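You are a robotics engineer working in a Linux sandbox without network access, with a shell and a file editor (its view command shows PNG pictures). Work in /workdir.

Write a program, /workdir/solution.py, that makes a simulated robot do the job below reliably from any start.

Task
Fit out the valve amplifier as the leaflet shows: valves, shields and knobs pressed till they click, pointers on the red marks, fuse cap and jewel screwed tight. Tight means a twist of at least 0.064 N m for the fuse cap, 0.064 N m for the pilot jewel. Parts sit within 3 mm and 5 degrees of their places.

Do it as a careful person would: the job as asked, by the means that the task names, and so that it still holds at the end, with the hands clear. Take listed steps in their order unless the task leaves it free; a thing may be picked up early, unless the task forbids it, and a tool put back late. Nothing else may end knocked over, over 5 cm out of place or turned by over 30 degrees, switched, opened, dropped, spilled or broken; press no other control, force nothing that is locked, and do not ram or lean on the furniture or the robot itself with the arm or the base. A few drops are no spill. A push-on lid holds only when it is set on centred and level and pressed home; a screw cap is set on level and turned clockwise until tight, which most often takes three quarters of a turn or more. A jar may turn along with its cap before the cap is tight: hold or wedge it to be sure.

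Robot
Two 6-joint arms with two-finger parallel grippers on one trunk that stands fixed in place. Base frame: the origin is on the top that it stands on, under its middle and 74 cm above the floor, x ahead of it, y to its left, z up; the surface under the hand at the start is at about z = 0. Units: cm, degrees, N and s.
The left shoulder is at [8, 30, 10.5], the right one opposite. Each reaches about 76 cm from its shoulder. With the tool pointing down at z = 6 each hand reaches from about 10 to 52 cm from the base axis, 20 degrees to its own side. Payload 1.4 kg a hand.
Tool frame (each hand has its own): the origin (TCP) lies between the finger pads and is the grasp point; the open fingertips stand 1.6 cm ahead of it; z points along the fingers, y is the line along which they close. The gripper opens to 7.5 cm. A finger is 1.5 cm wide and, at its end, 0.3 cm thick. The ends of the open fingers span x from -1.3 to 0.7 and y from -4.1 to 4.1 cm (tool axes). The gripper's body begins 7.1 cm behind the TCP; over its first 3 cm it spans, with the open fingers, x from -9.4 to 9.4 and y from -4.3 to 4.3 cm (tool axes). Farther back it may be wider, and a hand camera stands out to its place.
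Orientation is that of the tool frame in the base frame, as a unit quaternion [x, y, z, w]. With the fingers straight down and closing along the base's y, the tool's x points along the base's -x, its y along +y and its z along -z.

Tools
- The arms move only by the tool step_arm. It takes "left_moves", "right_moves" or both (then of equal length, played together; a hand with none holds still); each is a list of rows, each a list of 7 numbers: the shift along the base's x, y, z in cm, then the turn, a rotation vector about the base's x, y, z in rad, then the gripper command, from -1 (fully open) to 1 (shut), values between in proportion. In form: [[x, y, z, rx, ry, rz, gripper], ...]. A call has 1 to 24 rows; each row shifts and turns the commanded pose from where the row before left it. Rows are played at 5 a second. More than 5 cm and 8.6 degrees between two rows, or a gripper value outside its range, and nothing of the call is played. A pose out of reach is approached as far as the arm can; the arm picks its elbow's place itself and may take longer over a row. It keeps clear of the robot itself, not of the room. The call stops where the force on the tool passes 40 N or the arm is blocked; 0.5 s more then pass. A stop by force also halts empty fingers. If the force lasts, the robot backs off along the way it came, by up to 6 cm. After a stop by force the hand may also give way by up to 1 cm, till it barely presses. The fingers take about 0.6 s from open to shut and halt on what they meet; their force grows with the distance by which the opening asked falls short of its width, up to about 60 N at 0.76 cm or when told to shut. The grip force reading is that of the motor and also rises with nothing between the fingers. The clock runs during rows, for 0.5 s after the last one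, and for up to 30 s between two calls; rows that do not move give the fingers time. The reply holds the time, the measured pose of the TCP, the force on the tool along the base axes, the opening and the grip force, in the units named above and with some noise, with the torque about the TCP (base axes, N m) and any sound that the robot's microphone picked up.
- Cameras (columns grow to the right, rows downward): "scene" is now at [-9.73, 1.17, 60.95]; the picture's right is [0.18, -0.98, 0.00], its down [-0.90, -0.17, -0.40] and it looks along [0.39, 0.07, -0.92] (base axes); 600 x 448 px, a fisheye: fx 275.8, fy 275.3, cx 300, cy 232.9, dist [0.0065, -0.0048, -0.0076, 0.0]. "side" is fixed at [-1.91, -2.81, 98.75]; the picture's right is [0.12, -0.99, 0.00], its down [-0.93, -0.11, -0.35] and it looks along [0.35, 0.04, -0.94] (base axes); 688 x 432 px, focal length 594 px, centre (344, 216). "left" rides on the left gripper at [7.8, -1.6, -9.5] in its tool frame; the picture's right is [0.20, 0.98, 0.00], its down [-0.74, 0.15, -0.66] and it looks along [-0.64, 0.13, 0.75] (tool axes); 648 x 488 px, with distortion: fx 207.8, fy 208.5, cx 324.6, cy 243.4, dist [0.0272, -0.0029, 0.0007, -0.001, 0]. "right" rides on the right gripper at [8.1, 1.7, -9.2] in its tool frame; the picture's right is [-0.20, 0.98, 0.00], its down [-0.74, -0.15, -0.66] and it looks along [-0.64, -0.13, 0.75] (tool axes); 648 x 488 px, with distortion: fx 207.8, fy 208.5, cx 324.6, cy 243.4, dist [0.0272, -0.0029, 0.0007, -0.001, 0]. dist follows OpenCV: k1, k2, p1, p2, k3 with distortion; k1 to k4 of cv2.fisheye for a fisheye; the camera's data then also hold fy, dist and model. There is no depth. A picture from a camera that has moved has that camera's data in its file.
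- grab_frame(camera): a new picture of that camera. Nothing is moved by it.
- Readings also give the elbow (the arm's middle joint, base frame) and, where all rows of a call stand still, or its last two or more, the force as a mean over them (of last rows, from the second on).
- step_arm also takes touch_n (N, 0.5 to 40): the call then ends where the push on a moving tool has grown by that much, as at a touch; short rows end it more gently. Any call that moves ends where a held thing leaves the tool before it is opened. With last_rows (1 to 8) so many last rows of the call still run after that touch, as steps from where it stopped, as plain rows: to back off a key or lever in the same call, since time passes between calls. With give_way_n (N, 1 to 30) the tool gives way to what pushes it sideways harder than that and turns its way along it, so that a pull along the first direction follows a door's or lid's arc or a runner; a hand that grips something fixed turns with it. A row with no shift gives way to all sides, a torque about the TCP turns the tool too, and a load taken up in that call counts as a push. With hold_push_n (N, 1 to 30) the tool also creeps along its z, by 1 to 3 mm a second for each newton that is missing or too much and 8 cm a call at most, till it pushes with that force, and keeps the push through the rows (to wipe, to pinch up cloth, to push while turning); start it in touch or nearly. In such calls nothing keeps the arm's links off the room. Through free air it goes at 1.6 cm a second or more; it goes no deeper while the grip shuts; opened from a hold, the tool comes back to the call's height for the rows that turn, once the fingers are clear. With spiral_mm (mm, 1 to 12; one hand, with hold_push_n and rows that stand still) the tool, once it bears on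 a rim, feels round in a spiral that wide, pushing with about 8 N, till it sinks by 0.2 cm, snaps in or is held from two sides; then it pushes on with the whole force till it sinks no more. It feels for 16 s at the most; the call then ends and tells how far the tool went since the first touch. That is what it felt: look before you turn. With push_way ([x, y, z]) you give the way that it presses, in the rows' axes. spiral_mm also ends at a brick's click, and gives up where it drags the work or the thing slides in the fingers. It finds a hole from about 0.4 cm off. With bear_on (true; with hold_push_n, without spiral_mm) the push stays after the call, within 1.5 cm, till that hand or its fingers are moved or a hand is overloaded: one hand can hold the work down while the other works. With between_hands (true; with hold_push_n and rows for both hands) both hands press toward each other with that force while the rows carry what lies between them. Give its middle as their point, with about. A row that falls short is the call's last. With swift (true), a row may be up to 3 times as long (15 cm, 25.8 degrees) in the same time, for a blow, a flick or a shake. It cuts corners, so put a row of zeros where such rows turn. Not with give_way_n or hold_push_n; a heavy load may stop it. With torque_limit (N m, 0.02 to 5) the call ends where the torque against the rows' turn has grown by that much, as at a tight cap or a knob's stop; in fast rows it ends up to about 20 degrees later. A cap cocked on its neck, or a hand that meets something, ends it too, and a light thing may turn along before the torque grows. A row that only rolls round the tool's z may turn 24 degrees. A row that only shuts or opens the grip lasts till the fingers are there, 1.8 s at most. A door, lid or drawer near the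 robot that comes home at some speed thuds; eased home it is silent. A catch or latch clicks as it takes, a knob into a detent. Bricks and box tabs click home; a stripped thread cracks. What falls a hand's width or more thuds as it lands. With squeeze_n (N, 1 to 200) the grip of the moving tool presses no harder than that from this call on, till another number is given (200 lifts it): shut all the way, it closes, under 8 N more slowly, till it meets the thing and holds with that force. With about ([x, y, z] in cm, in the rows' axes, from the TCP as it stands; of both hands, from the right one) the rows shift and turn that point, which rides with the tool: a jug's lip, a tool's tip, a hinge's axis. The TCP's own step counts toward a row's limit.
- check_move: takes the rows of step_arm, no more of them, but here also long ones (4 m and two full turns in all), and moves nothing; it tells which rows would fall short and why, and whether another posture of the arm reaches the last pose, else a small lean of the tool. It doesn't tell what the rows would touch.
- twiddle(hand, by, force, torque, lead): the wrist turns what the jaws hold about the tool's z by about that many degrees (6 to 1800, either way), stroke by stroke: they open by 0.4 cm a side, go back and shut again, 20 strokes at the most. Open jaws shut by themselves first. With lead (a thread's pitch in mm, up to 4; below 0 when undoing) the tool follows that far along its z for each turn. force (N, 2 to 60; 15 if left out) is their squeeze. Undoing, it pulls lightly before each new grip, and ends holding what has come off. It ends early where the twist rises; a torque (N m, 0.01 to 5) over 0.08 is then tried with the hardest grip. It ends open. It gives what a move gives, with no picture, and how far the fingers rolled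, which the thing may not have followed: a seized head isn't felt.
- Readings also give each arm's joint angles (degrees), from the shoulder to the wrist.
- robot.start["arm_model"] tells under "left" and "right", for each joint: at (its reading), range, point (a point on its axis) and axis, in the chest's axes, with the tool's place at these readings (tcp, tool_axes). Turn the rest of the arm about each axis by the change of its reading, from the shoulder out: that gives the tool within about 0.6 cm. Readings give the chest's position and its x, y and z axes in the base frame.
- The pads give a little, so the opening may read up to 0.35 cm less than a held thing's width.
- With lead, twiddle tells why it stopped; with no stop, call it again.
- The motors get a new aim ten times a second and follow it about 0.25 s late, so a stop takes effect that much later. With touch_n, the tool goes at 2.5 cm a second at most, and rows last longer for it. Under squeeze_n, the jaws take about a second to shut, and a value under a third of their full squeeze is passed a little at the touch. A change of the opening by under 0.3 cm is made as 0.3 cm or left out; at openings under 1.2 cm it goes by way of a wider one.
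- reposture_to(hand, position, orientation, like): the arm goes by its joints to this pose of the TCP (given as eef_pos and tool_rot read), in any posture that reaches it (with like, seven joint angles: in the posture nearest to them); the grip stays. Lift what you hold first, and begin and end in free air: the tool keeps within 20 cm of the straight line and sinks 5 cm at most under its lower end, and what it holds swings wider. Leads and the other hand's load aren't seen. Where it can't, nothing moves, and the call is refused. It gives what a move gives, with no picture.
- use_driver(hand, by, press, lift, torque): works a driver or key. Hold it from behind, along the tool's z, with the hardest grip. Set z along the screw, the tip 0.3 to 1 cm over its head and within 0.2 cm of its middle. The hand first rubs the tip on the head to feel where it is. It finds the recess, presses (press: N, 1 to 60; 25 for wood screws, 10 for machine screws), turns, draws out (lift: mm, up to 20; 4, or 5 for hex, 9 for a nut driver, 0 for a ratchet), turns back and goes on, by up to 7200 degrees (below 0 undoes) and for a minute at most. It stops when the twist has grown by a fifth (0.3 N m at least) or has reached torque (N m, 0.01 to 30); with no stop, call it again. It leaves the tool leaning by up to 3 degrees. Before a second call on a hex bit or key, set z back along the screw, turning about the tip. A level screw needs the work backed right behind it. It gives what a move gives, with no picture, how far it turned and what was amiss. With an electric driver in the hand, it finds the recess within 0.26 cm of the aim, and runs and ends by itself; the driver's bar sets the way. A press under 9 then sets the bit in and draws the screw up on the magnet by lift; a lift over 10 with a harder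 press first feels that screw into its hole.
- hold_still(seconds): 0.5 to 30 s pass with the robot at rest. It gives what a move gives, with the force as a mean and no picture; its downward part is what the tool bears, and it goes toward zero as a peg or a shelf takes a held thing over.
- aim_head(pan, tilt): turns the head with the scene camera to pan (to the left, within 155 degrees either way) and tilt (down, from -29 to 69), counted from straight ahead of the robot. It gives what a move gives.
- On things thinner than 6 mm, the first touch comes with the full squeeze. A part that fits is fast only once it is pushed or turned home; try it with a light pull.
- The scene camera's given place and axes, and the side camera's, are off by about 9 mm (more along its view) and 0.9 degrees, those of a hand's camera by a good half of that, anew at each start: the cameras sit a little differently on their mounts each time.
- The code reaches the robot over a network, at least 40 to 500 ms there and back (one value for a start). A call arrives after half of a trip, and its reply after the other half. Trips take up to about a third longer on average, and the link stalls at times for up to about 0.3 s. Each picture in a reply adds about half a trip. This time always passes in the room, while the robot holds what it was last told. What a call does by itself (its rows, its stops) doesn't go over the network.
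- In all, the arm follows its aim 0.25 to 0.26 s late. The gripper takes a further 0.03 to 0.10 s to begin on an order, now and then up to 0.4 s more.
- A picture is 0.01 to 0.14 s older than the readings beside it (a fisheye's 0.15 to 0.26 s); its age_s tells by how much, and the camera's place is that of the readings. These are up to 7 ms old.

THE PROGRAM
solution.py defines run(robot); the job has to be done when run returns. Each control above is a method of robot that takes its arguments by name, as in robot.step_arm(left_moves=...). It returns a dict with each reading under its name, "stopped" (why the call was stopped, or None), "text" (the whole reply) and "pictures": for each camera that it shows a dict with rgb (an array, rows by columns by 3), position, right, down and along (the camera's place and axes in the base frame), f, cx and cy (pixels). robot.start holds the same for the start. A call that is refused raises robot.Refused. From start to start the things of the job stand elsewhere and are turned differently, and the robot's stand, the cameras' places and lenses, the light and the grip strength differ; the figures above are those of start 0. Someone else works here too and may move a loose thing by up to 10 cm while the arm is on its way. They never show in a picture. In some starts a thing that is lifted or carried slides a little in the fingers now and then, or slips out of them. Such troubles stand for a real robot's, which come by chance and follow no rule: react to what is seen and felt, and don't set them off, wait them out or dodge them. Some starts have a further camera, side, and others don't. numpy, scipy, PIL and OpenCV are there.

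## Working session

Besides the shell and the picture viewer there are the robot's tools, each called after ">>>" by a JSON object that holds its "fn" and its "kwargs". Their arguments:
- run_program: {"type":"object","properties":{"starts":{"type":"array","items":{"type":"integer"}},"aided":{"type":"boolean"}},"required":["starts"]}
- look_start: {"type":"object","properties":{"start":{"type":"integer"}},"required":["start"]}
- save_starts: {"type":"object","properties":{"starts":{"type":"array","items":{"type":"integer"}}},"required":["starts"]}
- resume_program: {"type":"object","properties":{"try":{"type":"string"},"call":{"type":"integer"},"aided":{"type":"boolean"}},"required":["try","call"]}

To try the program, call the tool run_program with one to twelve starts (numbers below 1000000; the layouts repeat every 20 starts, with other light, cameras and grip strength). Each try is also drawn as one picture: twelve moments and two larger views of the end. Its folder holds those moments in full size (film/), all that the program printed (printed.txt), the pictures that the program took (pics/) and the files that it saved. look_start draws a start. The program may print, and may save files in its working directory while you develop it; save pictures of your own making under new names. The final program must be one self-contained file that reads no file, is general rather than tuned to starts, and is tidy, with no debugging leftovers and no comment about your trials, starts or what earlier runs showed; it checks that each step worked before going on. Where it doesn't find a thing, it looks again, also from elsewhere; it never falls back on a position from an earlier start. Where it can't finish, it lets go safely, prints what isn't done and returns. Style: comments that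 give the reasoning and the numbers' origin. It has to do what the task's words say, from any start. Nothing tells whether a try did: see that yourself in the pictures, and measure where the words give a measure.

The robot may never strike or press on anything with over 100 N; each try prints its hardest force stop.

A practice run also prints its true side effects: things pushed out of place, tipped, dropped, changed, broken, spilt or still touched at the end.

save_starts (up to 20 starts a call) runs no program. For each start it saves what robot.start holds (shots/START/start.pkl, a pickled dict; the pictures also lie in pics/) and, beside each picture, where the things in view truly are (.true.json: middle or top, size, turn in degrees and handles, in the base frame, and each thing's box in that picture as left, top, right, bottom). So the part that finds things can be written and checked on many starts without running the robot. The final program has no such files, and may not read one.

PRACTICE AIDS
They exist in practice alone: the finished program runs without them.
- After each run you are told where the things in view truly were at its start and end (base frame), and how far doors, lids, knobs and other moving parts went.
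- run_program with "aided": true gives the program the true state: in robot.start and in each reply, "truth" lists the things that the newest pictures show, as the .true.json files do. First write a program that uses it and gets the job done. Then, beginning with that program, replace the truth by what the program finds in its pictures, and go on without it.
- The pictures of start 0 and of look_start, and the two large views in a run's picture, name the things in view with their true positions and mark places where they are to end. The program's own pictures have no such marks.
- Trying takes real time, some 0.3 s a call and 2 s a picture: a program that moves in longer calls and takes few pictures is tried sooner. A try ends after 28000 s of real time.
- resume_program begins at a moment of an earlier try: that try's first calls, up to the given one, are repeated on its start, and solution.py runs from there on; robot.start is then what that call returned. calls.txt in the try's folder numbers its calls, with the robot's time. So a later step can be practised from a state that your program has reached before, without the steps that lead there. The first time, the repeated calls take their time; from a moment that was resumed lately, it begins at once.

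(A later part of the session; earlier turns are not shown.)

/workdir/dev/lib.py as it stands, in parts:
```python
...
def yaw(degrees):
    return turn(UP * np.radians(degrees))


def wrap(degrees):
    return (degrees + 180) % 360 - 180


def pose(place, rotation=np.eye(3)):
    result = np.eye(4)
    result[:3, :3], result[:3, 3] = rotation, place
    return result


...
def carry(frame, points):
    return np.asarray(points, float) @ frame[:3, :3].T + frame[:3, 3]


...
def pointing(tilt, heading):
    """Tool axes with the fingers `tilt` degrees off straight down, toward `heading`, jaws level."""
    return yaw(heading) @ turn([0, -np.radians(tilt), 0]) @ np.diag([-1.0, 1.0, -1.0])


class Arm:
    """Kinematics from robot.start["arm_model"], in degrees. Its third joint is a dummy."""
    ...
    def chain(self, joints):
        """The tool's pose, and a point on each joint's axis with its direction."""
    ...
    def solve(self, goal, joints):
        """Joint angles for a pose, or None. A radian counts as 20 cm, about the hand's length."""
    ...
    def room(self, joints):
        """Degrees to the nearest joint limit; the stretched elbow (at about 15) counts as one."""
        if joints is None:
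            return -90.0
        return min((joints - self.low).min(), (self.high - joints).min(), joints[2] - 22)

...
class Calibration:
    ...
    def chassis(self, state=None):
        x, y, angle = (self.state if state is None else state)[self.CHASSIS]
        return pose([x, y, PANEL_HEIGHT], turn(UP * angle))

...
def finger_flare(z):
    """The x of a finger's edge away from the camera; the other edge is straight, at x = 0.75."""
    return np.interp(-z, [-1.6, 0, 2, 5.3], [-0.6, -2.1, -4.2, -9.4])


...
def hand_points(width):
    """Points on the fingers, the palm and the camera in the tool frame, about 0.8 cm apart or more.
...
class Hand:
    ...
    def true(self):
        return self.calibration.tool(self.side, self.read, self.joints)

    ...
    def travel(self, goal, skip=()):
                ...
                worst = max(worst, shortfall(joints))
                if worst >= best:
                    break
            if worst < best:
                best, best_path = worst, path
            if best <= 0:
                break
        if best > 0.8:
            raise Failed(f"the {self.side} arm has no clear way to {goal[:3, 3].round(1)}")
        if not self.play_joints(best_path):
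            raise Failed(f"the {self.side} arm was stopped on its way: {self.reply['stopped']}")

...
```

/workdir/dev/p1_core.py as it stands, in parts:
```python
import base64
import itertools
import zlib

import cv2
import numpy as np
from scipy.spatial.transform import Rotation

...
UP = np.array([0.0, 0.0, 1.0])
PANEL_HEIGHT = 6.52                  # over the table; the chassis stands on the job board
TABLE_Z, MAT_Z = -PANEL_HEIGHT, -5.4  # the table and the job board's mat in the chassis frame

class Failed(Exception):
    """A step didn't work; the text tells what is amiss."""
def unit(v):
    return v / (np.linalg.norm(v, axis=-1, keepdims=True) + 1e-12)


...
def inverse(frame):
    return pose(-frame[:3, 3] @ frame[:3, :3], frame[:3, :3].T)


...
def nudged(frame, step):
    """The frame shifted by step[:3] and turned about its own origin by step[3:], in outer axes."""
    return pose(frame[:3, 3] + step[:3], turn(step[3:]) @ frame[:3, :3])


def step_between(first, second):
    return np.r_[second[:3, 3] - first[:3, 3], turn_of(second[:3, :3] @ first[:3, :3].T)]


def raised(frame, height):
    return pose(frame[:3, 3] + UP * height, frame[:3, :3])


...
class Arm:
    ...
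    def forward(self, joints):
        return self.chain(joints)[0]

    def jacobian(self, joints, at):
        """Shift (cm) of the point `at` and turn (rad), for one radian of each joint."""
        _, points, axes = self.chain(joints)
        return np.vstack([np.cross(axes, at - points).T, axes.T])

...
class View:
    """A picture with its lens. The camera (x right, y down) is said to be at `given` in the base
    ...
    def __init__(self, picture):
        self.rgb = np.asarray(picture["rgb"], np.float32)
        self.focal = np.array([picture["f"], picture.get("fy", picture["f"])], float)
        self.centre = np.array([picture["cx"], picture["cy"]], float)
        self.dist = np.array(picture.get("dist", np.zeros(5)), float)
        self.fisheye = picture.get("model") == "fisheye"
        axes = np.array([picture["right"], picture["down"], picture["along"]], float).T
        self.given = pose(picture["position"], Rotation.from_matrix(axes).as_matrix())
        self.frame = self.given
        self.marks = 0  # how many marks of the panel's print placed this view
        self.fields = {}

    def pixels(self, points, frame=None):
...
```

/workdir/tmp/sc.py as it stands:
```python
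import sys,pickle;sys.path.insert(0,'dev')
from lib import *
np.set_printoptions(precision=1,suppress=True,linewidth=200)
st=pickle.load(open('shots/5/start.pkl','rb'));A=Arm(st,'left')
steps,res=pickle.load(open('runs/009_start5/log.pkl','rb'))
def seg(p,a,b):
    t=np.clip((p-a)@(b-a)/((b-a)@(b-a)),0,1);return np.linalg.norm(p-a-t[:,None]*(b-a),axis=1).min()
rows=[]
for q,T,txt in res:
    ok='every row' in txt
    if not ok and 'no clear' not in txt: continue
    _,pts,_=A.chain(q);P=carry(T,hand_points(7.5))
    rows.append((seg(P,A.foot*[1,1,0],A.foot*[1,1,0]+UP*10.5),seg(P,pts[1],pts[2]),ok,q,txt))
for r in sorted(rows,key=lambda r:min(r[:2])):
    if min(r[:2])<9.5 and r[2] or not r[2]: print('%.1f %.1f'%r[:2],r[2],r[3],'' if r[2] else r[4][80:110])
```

```bash
cd /workdir; python3 tmp/sc.py | head -50; python3 - <<'E'
import sys,pickle,json;sys.path.insert(0,'dev')
from lib import *
np.set_printoptions(precision=1,suppress=True,linewidth=200)
for s in range(20):
    st=pickle.load(open(f'shots/{s}/start.pkl','rb'));A=Arm(st,'right')
    th=json.load(open(f'shots/{s}/pics/000_side.true.json'))['things']
    out=[]
    for t in [t for t in th if 'knob' in t['name']]:
        a=t['yaw']+90;r=[]
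        for tilt in (0,10,20,30):
            R=pointing(tilt,a);T=pose(np.array([*t['centre'][:2],2.8])-yaw(a)[:,0]*.7-R[:,2]*1.1,R);q=A.solve(T,A.at)
            P=carry(T,hand_points(2.5));d=np.hypot(np.linalg.norm(P[:,:2]-A.foot[:2],axis=1),np.maximum(P[:,2]-10.5,0)).min()
            r.append('%4.1f/%3.0f'%(d,A.room(q)))
        out.append('%4.0f '%wrap(a)+' '.join(r))
    print(s,th[0]['centre'][:2],' | '.join(out))
E
```

```text
1.2 0.1 False [ 10.5 -59.  155.4  64.1  67.6 -47.1] hort by 8.3 cm and 35.0 degree
1.0 0.2 False [ 11.6 -52.5 146.9  54.  100.8  17. ] hort by 1.7 cm and 2.0 degrees
0.3 1.6 False [-13.9 -42.1 150.6  53.1  84.8 -15.2] hort by 7.5 cm and 2.0 degrees
0.6 1.1 False [-28.2 -48.8 149.4  55.1  97.5  16.1] hort by 4.0 cm and 9.0 degrees
2.5 0.6 False [ 12.1 -51.5 148.4  68.2 111.5  53.9] hort by 2.7 cm and 8.0 degrees
0.7 1.7 False [-26.2 -66.2 150.   54.3  74.2 -16.9] hort by 6.1 cm and 9.0 degrees
1.6 0.7 False [ 66.9 -60.3 145.3  64.8 114.9  35.9] hort by 0.7 cm and 2.0 degrees
1.5 0.9 True [ 36.4 -53.5 145.6  65.2 102.4  27.1] 
0.9 1.3 False [-20.5 -51.7 149.   53.2  97.   12.1] hort by 3.8 cm and 7.0 degrees
3.0 1.0 False [ 34.9 -50.6 148.9  69.5 119.4  66.2] hort by 2.1 cm and 6.0 degrees
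1.5 1.2 False [ 49.4 -43.8 150.4  59.9  96.5  25.2] hort by 1.4 cm and 2.0 degrees
1.2 1.7 False [ 39.9 -68.5 159.4  52.   71.3 -23. ] hort by 7.0 cm and 37.0 degree
2.3 1.3 False [-18.4 -55.6 146.7  71.2  67.5 -50.1] hort by 7.3 cm and 19.0 degree
4.9 1.4 True [-18.7 -49.  137.8  72.4  95.5  15.7] 
2.7 1.4 False [ -45.1  -38.   150.1   82.9   48.2 -112. ] hort by 9.3 cm and 42.0 degree
3.1 1.5 False [ 56.9 -36.6 148.6  44.9  94.5  10.5] hort by 1.9 cm and 7.0 degrees
2.5 1.6 False [ 72.4 -58.7 148.   69.6 112.7  44.9] hort by 0.7 cm and 1.0 degrees
3.5 1.8 False [ 30.1 -55.9 141.1  59.8  81.7 -11.7] hort by 1.8 cm and 13.0 degree
3.5 2.0 False [ 45.5 -35.8 151.   77.7 127.4 110.7] hort by 5.5 cm and 22.0 degree
4.0 2.1 True [ 29.8 -29.9 144.8  46.9  96.1  17.8] 
4.0 2.3 False [  7.3 -38.  143.4  85.5 126.5 108.1] hort by 7.1 cm and 36.0 degree
3.8 2.4 True [ 35.3 -44.  149.4  44.3 105.5  24.6] 
3.7 2.5 False [-35.5 -53.4 141.2  54.3  67.7 -26. ] hort by 6.1 cm and 9.0 degrees
4.0 2.5 True [ 28.1 -53.3 147.4  68.6 128.   63.2] 
4.3 2.6 True [-31.5 -26.6 141.3  54.2  93.9  19. ] 
4.1 2.6 False [ -5.5 -45.  142.7  78.9 117.5  82.6] hort by 6.1 cm and 29.0 degree
5.1 2.6 False [-27.2 -19.2 140.   58.9  89.9 -18.8] hort by 8.8 cm and 8.0 degrees
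4.6 2.7 False [ -22.1  -35.9  147.6   75.7   54.3 -102.6] hort by 9.0 cm and 51.0 degree
5.9 2.8 True [ 66.8 -55.2 134.1  74.7 102.6  23.7] 
4.1 3.0 False [ 10.4 -47.  151.6  39.2  81.4 -11.5] hort by 3.9 cm and 11.0 degree
5.8 3.0 True [-31.1 -35.3 136.4  62.3  94.8  15.7] 
6.7 3.1 True [  2.1 -55.  132.2  76.3 102.4  23.2] 
5.3 3.3 False [ 28.4 -27.  138.4  55.6  87.5 -10.6] hort by 2.0 cm and 8.0 degrees
5.4 3.3 True [ 41.4 -42.7 136.2  60.4  99.2  18.2] 
4.8 3.4 True [  0.6 -31.1 145.7  60.2  93.7  34.9] 
7.4 3.6 True [-24.6 -35.5 131.7  70.5  87.6 -10.2] 
5.3 3.8 True [ 20.  -41.6 143.   50.5 109.9  32.5] 
6.7 3.9 True [ -8.6 -62.3 131.5  70.8  92.5   3. ] 
6.3 3.9 True [  8.1 -53.8 133.3  78.3 109.9  39.7] 
6.6 4.0 False [  8.8 -15.5 135.7  59.2  89.9  -7.2] hort by 2.4 cm and 4.0 degrees
4.9 4.0 False [ 41.6 -36.4 149.5  44.9  75.5 -31.9] hort by 5.7 cm and 36.0 degree
6.1 4.0 False [-23.  -24.6 137.8  61.7  87.6 -24.8] hort by 7.7 cm and 5.0 degrees
6.0 4.0 False [ 51.4 -44.6 147.5  38.7  85.8  -5.3] hort by 2.2 cm and 14.0 degree
5.6 4.0 True [ 32.6 -41.1 149.1  38.7 107.3  24.3] 
6.2 4.2 False [-32.  -48.  147.8  37.3  90.   -0. ] hort by 6.7 cm and 12.0 degree
7.0 4.2 True [ -5.3 -37.1 132.7  66.2  98.   23. ] 
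5.8 4.3 False [  3.7 -38.7 151.3  61.9  57.7 -79.8] hort by 8.3 cm and 53.0 degree
5.8 4.4 False [ 30.7 -44.1 135.1  83.6  63.  -78.3] hort by 0.3 cm and 3.0 degrees
6.9 4.5 True [ 61.  -32.7 133.5  60.3  86.2 -11. ] 
6.1 4.5 True [-16.1 -33.5 140.   67.3  96.   44.3] 
0 [33.3, 2.1]   34 13.9/ 32 11.6/ 41 10.0/ 38  8.9/ 29 |  -51 15.6/ 32 15.1/ 35 14.8/ 37 14.6/ 37 |   14 10.9/ 33  8.7/ 40  7.1/ 33  6.1/ 26
1 [32.6, 1.5]   36 13.5/ 32 11.3/ 41  9.6/ 37  8.5/ 28 |  -49 15.7/ 33 15.1/ 36 14.5/ 39 14.1/ 36 |   16 11.7/ 33  9.6/ 40  8.1/ 35  7.3/ 27
2 [33.0, 1.6]   35 13.5/ 32 11.2/ 41  9.6/ 37  8.5/ 28 |  -50 15.3/ 32 14.8/ 36 14.4/ 38 14.0/ 36 |   15 11.1/ 33  8.9/ 40  7.4/ 34  6.5/ 26
3 [32.5, 2.0]   35 13.3/ 32 11.1/ 41  9.4/ 37  8.3/ 28 |  -50 15.0/ 32 14.5/ 35 14.2/ 37 13.9/ 36 |   15 10.6/ 33  8.4/ 40  6.9/ 33  6.0/ 25
4 [32.5, 2.0]   35 13.3/ 32 11.1/ 41  9.4/ 37  8.3/ 28 |  -50 15.0/ 32 14.6/ 35 14.2/ 37 13.9/ 36 |   15 10.7/ 33  8.5/ 40  6.9/ 33  6.0/ 25
5 [27.5, -2.6]   34  6.9/ 31  4.3/ 33  2.3/ 27  1.2/ 20 |  -51  8.7/ 29  7.9/ 31  7.3/ 28  6.8/ 25 |   14  7.9/ 31  6.7/ 33  6.4/ 28  5.8/ 23
6 [32.5, 2.0]   35 13.3/ 32 11.1/ 41  9.4/ 37  8.3/ 28 |  -50 15.0/ 32 14.6/ 35 14.2/ 37 13.9/ 36 |   15 10.6/ 33  8.4/ 40  6.9/ 33  6.0/ 25
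7 [28.2, 1.7]   33  9.5/ 32  7.1/ 37  5.3/ 30  4.2/ 22 |  -52 10.3/ 30 10.1/ 30 10.1/ 30 10.2/ 28 |   13  6.0/ 31  3.5/ 32  2.0/ 26  1.9/ 20
8 [27.5, -3.0]   35  7.1/ 31  4.5/ 34  2.7/ 27  1.7/ 21 |  -50  9.0/ 30  8.5/ 32  7.7/ 29  6.9/ 25 |   15  8.7/ 31  7.6/ 34  7.2/ 29  6.8/ 24
9 [32.5, 7.0]   35 16.1/ 32 13.9/ 42 12.3/ 41 11.2/ 32 |  -50 17.2/ 33 17.1/ 34 17.1/ 34 17.1/ 29 |   15 11.2/ 33  8.9/ 40  7.2/ 33  6.1/ 24
10 [32.5, -3.0]   35 11.4/ 33  9.2/ 40  7.7/ 34  6.8/ 26 |  -50 13.4/ 32 12.7/ 37 12.3/ 36 11.4/ 31 |   15 12.3/ 33 10.6/ 39  9.7/ 36  9.2/ 29
11 [33.3, 1.5]   36 14.0/ 32 11.8/ 41 10.1/ 38  9.0/ 29 |  -49 16.1/ 33 15.5/ 36 14.9/ 39 14.5/ 37 |   16 12.1/ 33 10.0/ 40  8.5/ 35  7.7/ 28
12 [32.8, 5.4]   36 15.8/ 32 13.6/ 42 12.0/ 41 10.9/ 31 |  -49 17.1/ 33 16.8/ 35 16.7/ 36 16.6/ 36 |   16 11.8/ 33  9.5/ 41  7.8/ 34  6.7/ 26
13 [32.5, 2.0]   35 13.4/ 32 11.1/ 41  9.4/ 37  8.3/ 28 |  -50 15.1/ 32 14.6/ 35 14.2/ 37 13.9/ 36 |   15 10.7/ 33  8.5/ 40  6.9/ 33  6.0/ 25
14 [32.6, 2.5]   35 13.6/ 32 11.4/ 41  9.7/ 37  8.6/ 28 |  -50 15.2/ 32 14.7/ 35 14.5/ 37 14.2/ 37 |   15 10.5/ 33  8.3/ 40  6.7/ 33  5.7/ 25
15 [32.5, 2.0]   35 13.3/ 32 11.1/ 41  9.4/ 37  8.3/ 28 |  -50 15.0/ 32 14.5/ 35 14.2/ 37 13.9/ 36 |   15 10.6/ 33  8.4/ 40  6.9/ 33  6.0/ 25
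16 [32.5, 2.0]   35 13.3/ 32 11.1/ 41  9.4/ 37  8.3/ 28 |  -50 15.0/ 32 14.5/ 35 14.2/ 37 13.9/ 36 |   15 10.6/ 33  8.4/ 40  6.9/ 33  6.0/ 25
17 [32.6, 1.8]   35 13.3/ 32 11.0/ 41  9.3/ 37  8.3/ 28 |  -50 15.1/ 32 14.6/ 35 14.2/ 37 13.8/ 36 |   15 10.8/ 33  8.6/ 40  7.0/ 33  6.2/ 26
18 [32.5, 2.0]   35 13.3/ 32 11.1/ 41  9.4/ 37  8.3/ 28 |  -50 15.0/ 32 14.5/ 35 14.2/ 37 13.9/ 36 |   15 10.6/ 33  8.4/ 40  6.9/ 33  6.0/ 25
19 [32.9, 1.1]   36 13.3/ 32 11.1/ 41  9.4/ 37  8.3/ 28 |  -49 15.5/ 32 14.8/ 36 14.2/ 39 13.7/ 36 |   16 11.5/ 33  9.4/ 40  8.0/ 34  7.2/ 27
```

```bash
cd /workdir; cat > tmp/sc2.py <<'E'
import sys,pickle,re;sys.path.insert(0,'dev')
from lib import *
from scipy.optimize import minimize
np.set_printoptions(precision=2,suppress=True,linewidth=200)
st=pickle.load(open('shots/5/start.pkl','rb'));A=Arm(st,'left')
steps,res=pickle.load(open('runs/009_start5/log.pkl','rb'))
print(set(re.sub(r'[\d.]+','#',t) for q,T,t in res))
rows=[]
for q,T,txt in res:
    ok='every row' in txt
    if not ok and 'no clear' not in txt: continue
    _,pts,_=A.chain(q);c=carry(T,[7.8,-1.6,-9.5]);l=(c-A.foot*[1,1,0])@yaw(q[0])
    rows.append((np.hypot(l[0],l[1]),l,ok,q,txt,T))
for r in sorted(rows,key=lambda r:r[0]):
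    if r[0]<9.5 and r[1][2]<19 or not r[2]: print('%.1f'%r[0],r[1],r[2],r[3].round(),'' if r[2] else r[4][80:110])
E
python3 tmp/sc2.py | cut -c1-400 | head -100
```

```text
{"left hand would fall short: row # (row #: the arm would meet the robot's body; short by # cm and # degrees; no clear posture reaches the last pose from here; it does with the tool turned by [#, #, #] degrees about the base axes)", "left hand would fall short: row # (row #: the arm would meet the robot's body; short by # cm and # degrees; another posture of the arm reaches the last pose)", "left 
1.9 [ 1.13 -1.57  6.52] False [ 40. -68. 159.  52.  71. -23.] hort by 7.0 cm and 37.0 degree
2.0 [ 0.12 -1.97 18.09] True [ -9. -62. 132.  71.  93.   3.] 
2.4 [ 1.06 -2.13 14.34] False [ 30. -56. 141.  60.  82. -12.] hort by 1.8 cm and 13.0 degree
2.4 [ 1.48  1.91 10.62] False [-26. -66. 150.  54.  74. -17.] hort by 6.1 cm and 9.0 degrees
2.7 [ 1.76  2.06 10.26] False [-14. -42. 151.  53.  85. -15.] hort by 7.5 cm and 2.0 degrees
3.1 [ 1.78  2.5  18.31] True [-25. -36. 132.  70.  88. -10.] 
3.8 [-1.45 -3.46 18.21] True [ 42. -54. 131.  63.  92.   2.] 
4.2 [ 2.96 -2.93 16.52] True [-19. -49. 138.  72.  95.  16.] 
4.2 [ 3.85  1.74 18.12] True [ -2. -52. 130.  66.  65. -31.] 
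4.6 [ 0.13 -4.63 18.12] True [  2. -55. 132.  76. 102.  23.] 
4.7 [2.69 3.82 8.17] False [ 11. -59. 155.  64.  68. -47.] hort by 8.3 cm and 35.0 degree
4.7 [-3.92  2.63 17.4 ] True [ 67. -55. 134.  75. 103.  24.] 
4.9 [ 4.87 -0.04 10.96] False [-20. -52. 149.  53.  97.  12.] hort by 3.8 cm and 7.0 degrees
5.1 [ 5.09  0.51 10.86] False [-28. -49. 149.  55.  97.  16.] hort by 4.0 cm and 9.0 degrees
5.2 [-1.83  4.85 11.83] False [-18. -56. 147.  71.  68. -50.] hort by 7.3 cm and 19.0 degree
5.5 [ 0.91  5.38 13.81] False [-35. -53. 141.  54.  68. -26.] hort by 6.1 cm and 9.0 degrees
5.8 [-4.39 -3.73 12.75] True [ 36. -53. 146.  65. 102.  27.] 
5.8 [ 2.65 -5.11 11.71] False [ 12. -52. 147.  54. 101.  17.] hort by 1.7 cm and 2.0 degrees
5.9 [ 1.2   5.82 13.44] False [-27. -19. 140.  59.  90. -19.] hort by 8.8 cm and 8.0 degrees
6.1 [-2.96 -5.28 16.27] True [ 61. -33. 133.  60.  86. -11.] 
6.1 [-6.12  0.35 12.14] False [ 67. -60. 145.  65. 115.  36.] hort by 0.7 cm and 2.0 degrees
6.3 [-6.09 -1.48 11.06] False [ 49. -44. 150.  60.  97.  25.] hort by 1.4 cm and 2.0 degrees
6.3 [ 3.77 -5.1  13.74] False [ 28. -27. 138.  56.  88. -11.] hort by 2.0 cm and 8.0 degrees
6.5 [ 1.4   6.3  14.69] False [-23. -25. 138.  62.  88. -25.] hort by 7.7 cm and 5.0 degrees
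6.5 [ 0.66 -6.49 17.4 ] True [  8. -54. 133.  78. 110.  40.] 
6.6 [ 6.13 -2.55  9.14] False [ 10. -47. 152.  39.  81. -11.] hort by 3.9 cm and 11.0 degree
6.8 [ 6.24  2.79 15.71] True [-31. -35. 136.  62.  95.  16.] 
7.0 [ 6.63 -2.18 14.13] False [  9. -16. 136.  59.  90.  -7.] hort by 2.4 cm and 4.0 degrees
7.0 [-3.37 -6.14 15.77] True [ 41. -43. 136.  60.  99.  18.] 
7.0 [-5.46 -4.43  9.86] False [ 57. -37. 149.  45.  95.  10.] hort by 1.9 cm and 7.0 degrees
7.0 [-6.25  3.23 11.26] False [ 72. -59. 148.  70. 113.  45.] hort by 0.7 cm and 1.0 degrees
7.4 [ 3.9  -6.25  9.  ] False [ 42. -36. 150.  45.  75. -32.] hort by 5.7 cm and 36.0 degree
7.7 [ 6.59 -4.05 17.25] True [ -5. -37. 133.  66.  98.  23.] 
8.1 [-2.76 -7.63 10.72] False [ 51. -45. 147.  39.  86.  -5.] hort by 2.2 cm and 14.0 degree
8.2 [-6.92 -4.42 17.84] True [ 59. -30. 129.  65.  94.  15.] 
8.6 [ 7.61  3.97 12.6 ] True [-32. -27. 141.  54.  94.  19.] 
8.6 [ 5.79 -6.37 17.66] True [  7. -30. 130.  65.  95.  19.] 
8.7 [ 5.17  6.95 10.96] False [-32. -48. 148.  37.  90.  -0.] hort by 6.7 cm and 12.0 degree
8.8 [ 7.4  -4.76 16.86] True [ 25. -42. 130.  63.  58. -44.] 
8.8 [ 6.7  -5.75 18.23] True [ 22. -29. 126.  59.  85. -12.] 
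8.9 [-6.4  -6.19 15.17] True [ 60. -39. 136.  49.  94.   6.] 
8.9 [ 0.06 -8.92 10.75] True [ 30. -30. 145.  47.  96.  18.] 
9.1 [ 9.05 -0.13 12.84] True [ 17. -28. 140.  56.  80. -39.] 
9.1 [-1.51 -8.96  9.68] True [ 35. -44. 149.  44. 106.  25.] 
9.1 [ 0.37 -9.12 10.03] True [ 28. -53. 147.  69. 128.  63.] 
9.1 [ 1.78 -8.96 11.04] False [ 12. -52. 148.  68. 111.  54.] hort by 2.7 cm and 8.0 degrees
9.2 [-9.14 -0.8  15.89] True [ 78. -48. 136.  50. 105.  16.] 
9.2 [-6.57 -6.51 16.94] True [ 61. -22. 128.  61.  91.   4.] 
9.3 [-4.15  8.31  6.9 ] False [ -45.  -38.  150.   83.   48. -112.] hort by 9.3 cm and 42.0 degree
9.3 [ 9.11 -1.85 15.7 ] False [ 31. -44. 135.  84.  63. -78.] hort by 0.3 cm and 3.0 degrees
9.6 [ 2.64 -9.23  4.76] False [ 31. -44. 161.  20.  94.   4.] hort by 1.2 cm and 3.0 degrees
10.1 [-3.82 -9.31  9.95] False [ 35. -51. 149.  69. 119.  66.] hort by 2.1 cm and 6.0 degrees
10.5 [9.29 4.96 7.26] False [  4. -39. 151.  62.  58. -80.] hort by 8.3 cm and 53.0 degree
11.5 [ 3.1  11.11  8.1 ] False [ -22.  -36.  148.   76.   54. -103.] hort by 9.0 cm and 51.0 degree
12.2 [10.84 -5.65 12.46] False [ -5. -45. 143.  79. 118.  83.] hort by 6.1 cm and 29.0 degree
13.2 [ -4.5  -12.46   6.43] False [ 45. -36. 151.  78. 127. 111.] hort by 5.5 cm and 22.0 degree
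13.3 [10.82 -7.64 10.17] False [  7. -38. 143.  86. 127. 108.] hort by 7.1 cm and 36.0 degree
```

```bash
cd /workdir; ls runs/008_start5 runs/008_start5/pics | head -20; cat runs/008_start5/pics/$(ls runs/008_start5/pics | grep left.json | sed -n 3p); sed -n 1,12p runs/008_start5/calls.txt | cut -c1-200; grep -h -A2 twiddle runs/008_start*/out.txt | cut -c1-420 | head -12; grep -E "^(==|down|hover|[0-9]+ )" runs/007_start6/out.txt | cut -c1-170 | head -42; df -h . | tail -1; free -g
```

```text
runs/008_start5:
calls.txt
film
film.png
log.pkl
out.txt
pics
printed.txt
solution.py

runs/008_start5/pics:
000_left.json
000_left.png
000_right.json
000_right.png
000_scene.json
000_scene.png
000_side.json
000_side.png
003_left.json
{"position": [19.39, 9.03, 23.12], "right": [0.7299, 0.6821, -0.0433], "down": [0.458, -0.4412, 0.7717], "along": [0.5074, -0.5831, -0.6345], "f": 207.8, "cx": 324.6, "cy": 243.4, "fy": 208.5, "dist": [0.0272, -0.0029, 0.0007, -0.001, 0], "model": "radial", "age_s": 0.031}1 5.1 s step_arm
2 5.3 s grab_frame
3 8.3 s step_arm
4 8.5 s grab_frame
5 12.9 s step_arm
6 13.1 s grab_frame
7 16.0 s step_arm
8 16.2 s grab_frame
9 18.0 s step_arm
10 18.1 s grab_frame
11 22.6 s step_arm
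12 27.2 s step_arm
twiddle [ 49.73  -6.74 113.49  68.44  89.43 -90.58] 0.0 ['fingers rolled: 0.0', 'strokes: 0', 'stopped: the grip shut on nothing']
(array([ 0.17, 13.21,  1.38]), np.float64(208.9), 108)
twiddle [ 49.71  -6.76 113.53  68.42  89.43 -90.6 ] 0.0 ['fingers rolled: 0.0', 'strokes: 0', 'stopped: the jaws are shut, and hold nothing']
(array([ 0.17, 13.21,  1.38]), np.float64(208.9), 108)
twiddle [ 49.73  -6.77 113.57  68.4   89.43 -90.58] 0.0 ['fingers rolled: 0.0', 'strokes: 0', 'stopped: the jaws are shut, and hold nothing']
(array([ 0.17, 13.21,  1.38]), np.float64(208.9), 108)
twiddle [ 49.73  -6.77 113.57  68.4   89.43 -90.58] 0.0 ['fingers rolled: 0.0', 'strokes: 0', 'stopped: the jaws are shut, and hold nothing']
(array([ 0.17, 13.21,  1.38]), np.float64(208.9), 108)
END (array([ 0.17, 13.21,  1.38]), np.float64(208.9), 108) []
== rect tilt 15 1.5962750551378577 1.5
hover tip [-0.15  0.1   0.43] apart 4.087129614723095
down [-0.06  0.04 -0.22] [ 3.  -1.2  7.6] []
4 [-0.06  0.09 -0.2 ] [ 0.02 -0.23  0.11] [-3.   1.8  2.5] 3.2 []
8 [-0.1   0.06 -0.24] [ 0.24 -0.11  0.01] [-2.5  3.   4.7] 3.2 []
12 [-0.09  0.13 -0.55] [0.43 0.19 0.14] [-1.2 -0.9  9.9] 3.2 []
16 [-0.08  0.16 -0.72] [0.5  0.27 0.04] [-0.1 -1.1 14.9] 3.2 []
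20 [-0.12  0.11 -0.82] [0.63 0.06 0.08] [ 1.7 -0.5 18.9] 3.2 []
24 [-0.13  0.27 -1.25] [ 0.99  0.36 -0.04] [-1.4  0.1 20.4] 3.2 ['heard: snap']
28 [-0.29  0.37 -1.65] [1.23 0.76 0.08] [-0.8 -0.6 25.1] 3.2 []
32 [-0.25  0.42 -1.89] [ 1.14  0.39 -0.03] [-0.6  1.  30. ] 3.2 []
== pow1 tilt 25 1.7 1.5666666666666667
hover tip [ 0.05 -0.05  0.72] apart 4.534293883794554
down [-0.04  0.06 -0.21] [ 2.4 -1.   7.3] []
4 [-0.09  0.01 -0.23] [-0.25 -0.51 -0.15] [0.  0.3 2.7] 3.17 []
8 [-0.05  0.16 -0.28] [ 0.07 -0.15 -0.03] [-2.9  2.1  5.3] 3.17 []
12 [-0.08  0.19 -0.62] [0.59 0.08 0.04] [-2.9  2.   8.5] 3.17 []
16 [-0.15  0.16 -0.74] [ 0.54 -0.05 -0.09] [ 0.8 -0.3 15.3] 3.17 []
20 [-0.19  0.3  -0.91] [ 0.65 -0.09 -0.01] [ 1.  -1.3 19.6] 3.17 []
24 [-0.36  0.5  -1.46] [1.19 0.4  0.01] [-1.3  0.4 20.7] 3.17 ['heard: snap']
28 [-0.39  0.62 -1.99] [1.47 0.65 0.05] [ 0.7 -2.2 24.9] 3.2 []
32 [-0.42  0.58 -2.09] [ 1.31  0.3  -0.21] [-1.6  0.3 30.1] 3.2 []
== pow2 tilt 25 1.7 1.2556213718677676
hover tip [-0.05  0.01  0.22] apart 3.76324194475594
down [-0.01 -0.05 -0.19] [ 2.7 -2.2  6.7] []
4 [ 0.01  0.03 -0.16] [ 0.02  0.01 -0.05] [ 0.5 -0.6  3.5] 3.2 []
8 [-0.03  0.05 -0.33] [0.26 0.14 0.01] [-2.6  3.8  3.6] 3.2 []
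12 [-0.07  0.08 -0.61] [ 0.5   0.23 -0.09] [-1.4  0.9  8. ] 3.2 []
16 [-0.09  0.15 -0.77] [ 0.6   0.   -0.03] [-2.7  2.6 12.3] 3.2 []
20 [-0.1   0.3  -0.95] [0.75 0.05 0.13] [-1.6  1.4 17.5] 3.2 []
24 [-0.23  0.59 -1.55] [1.44 0.52 0.03] [ 1.2 -1.1 21.2] 3.2 ['heard: snap']
28 [-0.33  0.62 -2.09] [1.72 0.72 0.  ] [-1.2  2.  25. ] 3.2 []
32 [-0.29  0.66 -2.19] [1.53 0.3  0.09] [ 2.1 -1.7 32. ] 3.2 []
== pre0 tilt 35 1.2345969181281076 1.3747785871089069
hover tip [-0.02 -0.03  0.38] apart 4.810404941003844
down [ 0.18 -0.05  0.  ] [0.1 2.2 6.6] []
4 [0.04 0.01 0.09] [ 0.16 -0.28  0.02] [2.4 1.  3. ] 2.0 []
8 [-0.02  0.02 -0.11] [-0.2   0.03 -0.08] [1.9 1.1 7.2] 2.0 []
12 [-0.09 -0.06 -0.32] [-0.25  0.25  0.03] [0.8 1.4 9.8] 2.0 []
16 [-0.17 -0.14 -0.6 ] [-0.28  0.62  0.02] [ 0.4  2.8 15.5] 2.0 []
20 [-0.34 -0.18 -1.08] [-0.58  0.83  0.16] [ 1.2  2.8 17.8] 2.0 ['heard: snap']
24 [-0.49 -0.28 -1.32] [-0.62  1.05  0.27] [ 1.3  3.6 23. ] 2.0 []
/dev/vda        252G  2.1G   80G   3% /
               total        used        free      shared  buff/cache   available
Mem:               3           0           3           0           0           3
Swap:              0           0           0
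```

```bash
cd /workdir
cat > dev/p4_motion.py <<'E'
# ---------------------------------------------------------------------------------------------
# Moving a hand
# ---------------------------------------------------------------------------------------------

WIDE_OPEN = 7.5
STIFFNESS = np.array([80, 80, 80, 10, 10, 10.0])  # N m/rad: force reading against joint lag


@functools.cache
def hand_points(width):
    """Points on the fingers, the palm and the camera, in the tool frame."""
    points = []
    for z in (1.6, 0.8, 0, -1, -2, -3, -4.3, -5.3, -7):
        thick = np.interp(-z, [-1.6, 0, 7], [0.3, 0.45, 2.0])
        for x in np.linspace(0.75, finger_flare(z), 3 + int(-finger_flare(z) / 1.3)):
            points += [[x, side * (width / 2 + out), z] for side in (-1, 1) for out in (0, thick)]
    points += [[x, y, z] for x in (-9.4, -6, -3, 0, 3.5) for y in (-5, -2.5, 0, 2.5, 5) for z in (-7.1, -11)]
    points += [[x, y, z] for x, z in ((7.8, -8.3), (6, -10), (10, -10.5)) for y in (-3.2, 0, 3.2)]
    return np.array(points)


class Obstacles:
    """What a hand must keep clear of, in the chassis frame: fixed blocks and upright posts."""

    # (middle x, middle y, half length, half width, top): the body, the two transformers, and the
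    # leaflet with the shelves behind.
    BLOCKS = np.array([[0, 0, 8.5, 16, 0], [5.3, 12, 3.1, 2.9, 5.2], [5.3, -12, 3.1, 2.9, 5.2],
                       [26, 0, 10, 60, 8]])

    def __init__(self):
        self.posts = {}  # (x, y, radius, top) of each loose part and each seat

    def table(self, skip):
        return np.reshape([post for key, post in self.posts.items() if key not in skip], (-1, 4))

    def gap(self, points, skip=()):
        """The least distance from the points to anything; below 0 where one is inside."""
        points, posts = points[:, None], self.table(skip)
        aside = np.hstack([(np.abs(points[..., :2] - self.BLOCKS[:, :2]) - self.BLOCKS[:, 2:4]).max(-1),
                           np.linalg.norm(points[..., :2] - posts[:, :2], axis=-1) - posts[:, 2]])
        above = points[..., 2] - np.r_[self.BLOCKS[:, 4], posts[:, 3]]
        inside = np.minimum(np.maximum(aside, above), 0)
        return (np.hypot(np.maximum(aside, 0), np.maximum(above, 0)) + inside).min()

    def hide(self, points, eye, skip=()):
        """Which points a post or a transformer hides from the eye."""
        hidden = np.zeros(points.shape[:-1], bool)
        ray = eye - points
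        run = np.linalg.norm(ray[..., :2], axis=-1)
        for x, y, radius, top in [*self.table(skip), *self.BLOCKS[1:3, [0, 1, 2, 4]]]:
            to_post = [x, y] - points[..., :2]
            along = (to_post * ray[..., :2]).sum(-1) / run
            half_chord = radius ** 2 - (to_post ** 2).sum(-1) + along ** 2
            entry = np.maximum(along - np.sqrt(np.abs(half_chord)), 0)
            hidden |= (half_chord > 0) & (along > 0) & (points[..., 2] + ray[..., 2] * entry / run < top)
        return hidden


class Hand:
    """One arm. Goals are true poses of the tool in the chassis frame; `command` and `read` are in
    the base frame, as the motors count."""

    def __init__(self, robot, side, calibration, obstacles):
        self.robot, self.side, self.calibration, self.obstacles = robot, side, calibration, obstacles
        self.sign = 1 if side == "left" else -1
        self.arm = calibration.arms[side]
        self.other = None
        self.opening = WIDE_OPEN
        self.part, self.held = None, None  # what the jaws hold, and its pose in the tool frame
        self.lead = np.zeros(6)  # degrees by which the joints are sent past their goal
        self.keep_off = 6.5  # cm from its own foot's axis; nearer, the robot holds the hand back
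        self.sounds = []
        self.note(robot.start)
        self.command = self.read

    def note(self, reply):
        side = self.side
        self.read = pose(reply[side + "_eef_pos"], Rotation.from_quat(reply[side + "_tool_rot"]).as_matrix())
        coarse = np.array(reply[side + "_joint angles"])[Arm.JOINTS]
        fine = self.arm.solve(self.read, coarse)
        self.joints = coarse if fine is None else fine
        self.force = np.array(reply[side + "_contact_force"])
        self.moment = np.array(reply[side + "_moment"])
        self.width = reply[side + "_gripper_width"]
        self.sounds += re.findall(r"heard: (.*)", reply["text"])
        self.stopped = reply["stopped"] or ("out of reach" if "out of reach" in reply["text"] else None)

    def true(self):
        return self.calibration.tool(self.side, self.read, self.joints)

    def joints_for(self, goal, near=None):
        """The joint readings at which the tool truly is at the goal, or None."""
        read, joints = self.calibration.chassis() @ goal, self.joints if near is None else near
        for _ in range(3):
            joints = self.arm.solve(read, joints)
            if joints is None:
                return None
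            read = read @ inverse(self.calibration.tool(self.side, read, joints)) @ goal
        return self.arm.solve(read, joints)

    def need_joints(self, goal):
        joints = self.joints_for(goal)
        if self.arm.room(joints) < 0:
            raise Failed(f"the {self.side} arm can't reach {goal[:3, 3].round(1)}")
        return joints

    def look(self):
        picture = self.robot.grab_frame(camera=self.side)["pictures"][self.side]
        view = self.calibration.place(View(picture), self.side, self.joints)
        self.read = view.given @ inverse(self.calibration.seats[self.side])
        view.fingers = [(hand.true(), hand.width) for hand in (self, self.other)]
        return view

    def play(self, poses, **options):
        """Commands the poses one a row. True if all were played as asked."""
        grip = float(np.clip(1 - 2 * self.opening / WIDE_OPEN, -1, 1))
        rows, before = [], self.command
        for after in poses:
            step = step_between(before, after)
            count = int(max(np.linalg.norm(step[:3]) / 4.5, np.linalg.norm(step[3:]) / 0.14)) + 1
            rows += [[*map(float, step / count), grip]] * count
            before = after
        for first in range(0, len(rows), 24):
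            reply = self.robot.step_arm(**{self.side + "_moves": rows[first:first + 24]}, **options)
            self.other.note(reply)
            self.note(reply)
            if self.stopped:
                self.command = self.read  # the robot then counts on from where the tool is
                return False
        self.command = before
        return True

    def play_joints(self, path, **options):
        low, high = self.arm.low + 0.3, self.arm.high - 0.3
        poses = [self.arm.forward(np.clip(joints + self.lead, low, high)) for joints in path]
        return self.play(poses, **options)

    def move(self, path):
        if not self.play_joints(path):
            self.keep_off += 0.5 * (self.stopped == "out of reach")
            raise Failed(f"the {self.side} arm was stopped: {self.stopped}")

    def grip(self, opening, squeeze=None):
        self.opening = opening
        self.play([self.command] * 3, **({} if squeeze is None else {"squeeze_n": squeeze}))

    def slide(self, goal, pace=0.6):
        """A straight move at `pace` cm a row."""
        start = self.arm.forward(self.arm.solve(self.command, self.joints) - self.lead)
        step = step_between(start, self.arm.forward(self.need_joints(goal)))
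        count = int(max(np.linalg.norm(step[:3]), 20 * np.linalg.norm(step[3:])) / pace) + 1
        path = [self.joints]
        for share in np.linspace(0, 1, count + 1)[1:]:
            joints = self.arm.solve(nudged(start, step * share), path[-1])
            path.append(path[-1] if joints is None else joints)
        self.move(path[1:] + path[-1:])

    def settle(self, goal, within, tries=4):
        """Comes to rest at the goal in free air, `within` so many cm sideways, ready to go on down.

        Friction holds each joint about half a degree (3 mm at the tool) behind its command, and
        it sticks on small corrections. So the joints back off by more than twice that and come in
        again the way that they will go on, led by what was missing the time before.
        """
        wanted = self.need_joints(goal)
        way = wanted - self.need_joints(raised(goal, 1.2))
        back = np.where(way < 0, -1, 1) * np.maximum(np.abs(way), 1.8)
        tip = self.arm.forward(wanted) @ (np.eye(4) if self.held is None else self.held)
        for _ in range(tries):
            self.move(wanted - np.outer([1, 1, 0.7, 0.4, 0.15, 0, 0], back))
            lag = wanted - self.joints
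            miss = self.arm.jacobian(wanted, tip[:3, 3])[:3] @ np.radians(lag)
            if np.linalg.norm(miss * [1, 1, 0.5]) < within:
                break
            self.lead = np.clip(self.lead + 0.8 * lag, -2.5, 2.5)
        else:
            self.lead -= 0.8 * lag  # a lead that wasn't played would jerk the next move

    def press(self, goal, forces):
        """Keeps the tool at the goal while the held part is pressed down, one force (N) a row.

        The wrist is eight times softer than the arm, so a command straight below would fold it
        and push sideways; each joint is led by just the torque that it has to bear.
        """
        joints = self.need_joints(goal)
        tip = (self.arm.forward(joints) @ self.held)[:3, 3]
        per_newton = np.degrees(self.arm.jacobian(joints, tip)[:3].T @ -UP / 100 / STIFFNESS)
        return self.play_joints(joints + np.outer(forces, per_newton))

    def outline(self, joints):
        """Balls (x, y, z, radius) round the forearm, the wrist and the hand, against the other arm."""
        tool, points, _ = self.arm.chain(joints)
        balls = [[*p, 4.5] for p in np.linspace(points[2], points[3], 5)] + [[*points[4], 5], [*points[5], 5]]
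        hand = ((0, 0, -8.5, 6.5), (-6, 0, -7.5, 5.5), (8, 0, -10, 3.5), (-1.5, 0, -3, 5), (0, 0, 0, 4))
        return np.array(balls + [[*carry(tool, ball[:3]), ball[3]] for ball in hand])

    def apart(self, joints):
        """The gap to the other arm."""
        mine, theirs = self.outline(joints), self.other.outline(self.other.joints)
        return (np.linalg.norm(mine[:, None, :3] - theirs[:, :3], axis=-1) - mine[:, 3:] - theirs[:, 3]).min()

    def gap(self, points, skip=()):
        """The least distance from points of this hand to the obstacles and to its own foot."""
        from_foot = carry(self.calibration.chassis(), points) - self.arm.foot * [1, 1, 0]
        from_foot[:, 2] = np.maximum(from_foot[:, 2] - 10.5, 0)  # up to the shoulder
        return min(self.obstacles.gap(points, skip), np.linalg.norm(from_foot, axis=1).min() - self.keep_off)

    def clearance(self, joints, skip=()):
        """The gap round the hand and its load on a journey; the racks' top counts as the floor."""
        tool = self.calibration.tool(self.side, self.arm.forward(joints), joints)
        points = carry(tool, hand_points(round(max(self.width, self.opening), 1)))
        if self.part:
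            points = np.vstack([points, carry(tool @ self.held, self.part.kind.hull())])
        return min(self.gap(points, skip), points[:, 2].min() - RACK_Z)

    def path_through(self, stations):
        """Rows of joint angles through the stations, about 1.8 cm or 6 degrees apart."""
        path = []
        for first, second in itertools.pairwise(stations):
            step = step_between(self.arm.forward(first), self.arm.forward(second))
            count = int(max(np.linalg.norm(step[:3]) / 1.8, np.abs(second - first).max() / 6)) + 1
            path += list(np.linspace(first, second, count + 1)[1:]) + [second]
        return path

    def lifted(self, joints, height, back):
        """Joints for the tool higher up and nearer; it leans forward as far as the wrist needs."""
        tool = self.arm.forward(joints)
        out = (tool[:3, 3] - self.arm.foot) * [1, 1, 0]
        outward = unit(out)
        back = min(back, np.linalg.norm(out) - 22)  # any nearer, the camera meets the shoulder
        for lean in np.radians([0, 8, 16, 24, 32, 45]):
            step = np.r_[UP * height - outward * back, np.cross(outward, UP) * lean]
            found = self.arm.solve(nudged(tool, step), joints)
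            if self.arm.room(found) > 1.5:
                return found
        return None

    def way_to(self, end, skip):
        """The lowest arch to these joints that keeps 1.5 cm clear, or as much as its ends do."""
        start = self.joints
        ends = [(self.arm.forward(joints)[:3, 3], self.clearance(joints, skip)) for joints in (start, end)]
        apart = min(2.0, self.apart(start), self.apart(end))

        def shortfall(joints):
            place = self.arm.forward(joints)[:3, 3]
            wanted = min([1.5] + [0.8 * gap + 0.1 * np.linalg.norm(place - at) for at, gap in ends])
            return max(wanted - self.clearance(joints, skip), apart - self.apart(joints) - 0.5)

        best, best_path = 0.5, None
        lowest = min(at[2] for at, _ in ends)
        for over, back in [(None, 0), *itertools.product((2, 4, 6, 9, 12, 16, 20), (0, 4, 9))]:
            stations = [start, end]
            if over:
                stations[1:1] = [self.lifted(joints, max(lowest + over - at[2], 1), back)
                                 for joints, (at, _) in zip((start, end), ends)]
            if any(joints is None for joints in stations):
                continue
            path, worst = self.path_through(stations), 0
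            for joints in path:
                worst = max(worst, shortfall(joints))
                if worst >= best:
                    break
            if worst < best:
                best, best_path = worst, path
            if best <= 0:
                break
        return best_path

    def travel(self, goal, skip=(), make_room=True):
        """Goes to the goal through free air; the other hand steps back if it is in the way."""
        end = self.need_joints(goal)
        path = self.way_to(end, skip) if self.apart(end) > 2 or not make_room else None
        if path is None and make_room:
            self.other.step_back()
            path = self.way_to(end, skip)
        if path is None:
            raise Failed(f"the {self.side} arm has no clear way to {goal[:3, 3].round(1)}")
        self.move(path)

    def aimed(self, place, tilt, heading):
        """A pose for the left hand, mirrored for the right, tilted more if the wrist needs it."""
        for more in (0, 8, 16, 24, 32):
            goal = pose(np.multiply(place, [1, self.sign, 1]), pointing(tilt + more, self.sign * heading))
            if self.arm.room(self.joints_for(goal)) > 3:
                break
        return goal

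    def step_back(self):
        self.travel(self.aimed([-1, 26, 9], 25, 0), make_room=False)


E
python3 - <<'E'
s=open('/workdir/dev/p1_core.py').read()
s=s.replace("import base64\nimport itertools\nimport zlib\n","import base64\nimport dataclasses\nimport functools\nimport itertools\nimport re\nimport zlib\n")
s=s.replace("TABLE_Z, MAT_Z = -PANEL_HEIGHT, -5.4  # the table and the job board's mat in the chassis frame","TABLE_Z, MAT_Z, RACK_Z = -PANEL_HEIGHT, -5.4, -3.7  # table, board's mat and racks' top, from the panel")
s=s.replace("        self.fields = {}\n","        self.fingers = []  # tool pose and opening of each hand that may hide things\n        self.fields = {}\n")
open('/workdir/dev/p1_core.py','w').write(s)
E
grep -E "^(==|down|hover|[0-9]+ )" runs/007_start6/out.txt | cut -c1-170 | sed -n 43,100p | grep -A9 "== sh" | head -24
```

```text
== sh0 tilt 40 1.5779263169044426 1.5
hover tip [-0.12  0.03  0.58] apart 5.2967659802927685
down [ 0.01  0.16 -4.43] [-0.2  2.   5.1] []
4 [-0.14  0.01 -4.58] [ 0.38 -0.16  0.24] [-2.2 -2.5  1.7] 2.88 []
8 [-0.28 -0.05 -5.09] [-0.31  0.55  0.41] [-0.7 -1.   4.6] 2.88 []
12 [-0.39  0.   -5.26] [-0.12  0.7   0.49] [ 0.5  1.6 12.5] 2.88 []
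16 [-0.54 -0.16 -5.43] [-0.11  0.84  0.37] [-1.2 -1.4 15.1] 2.88 []
20 [-0.62 -0.13 -5.7 ] [-0.24  0.93  0.69] [-1.   0.7 18.6] 2.88 ['heard: snap']
24 [-0.74 -0.31 -6.24] [-0.91  1.41  0.6 ] [-1.1  0.5 21.2] 2.88 []
28 [-0.84 -0.25 -6.46] [-0.6   1.33  0.82] [ 0.2  1.3 28. ] 2.9 []
--
== sh1 tilt 35 1.7 1.4333333333333333
```

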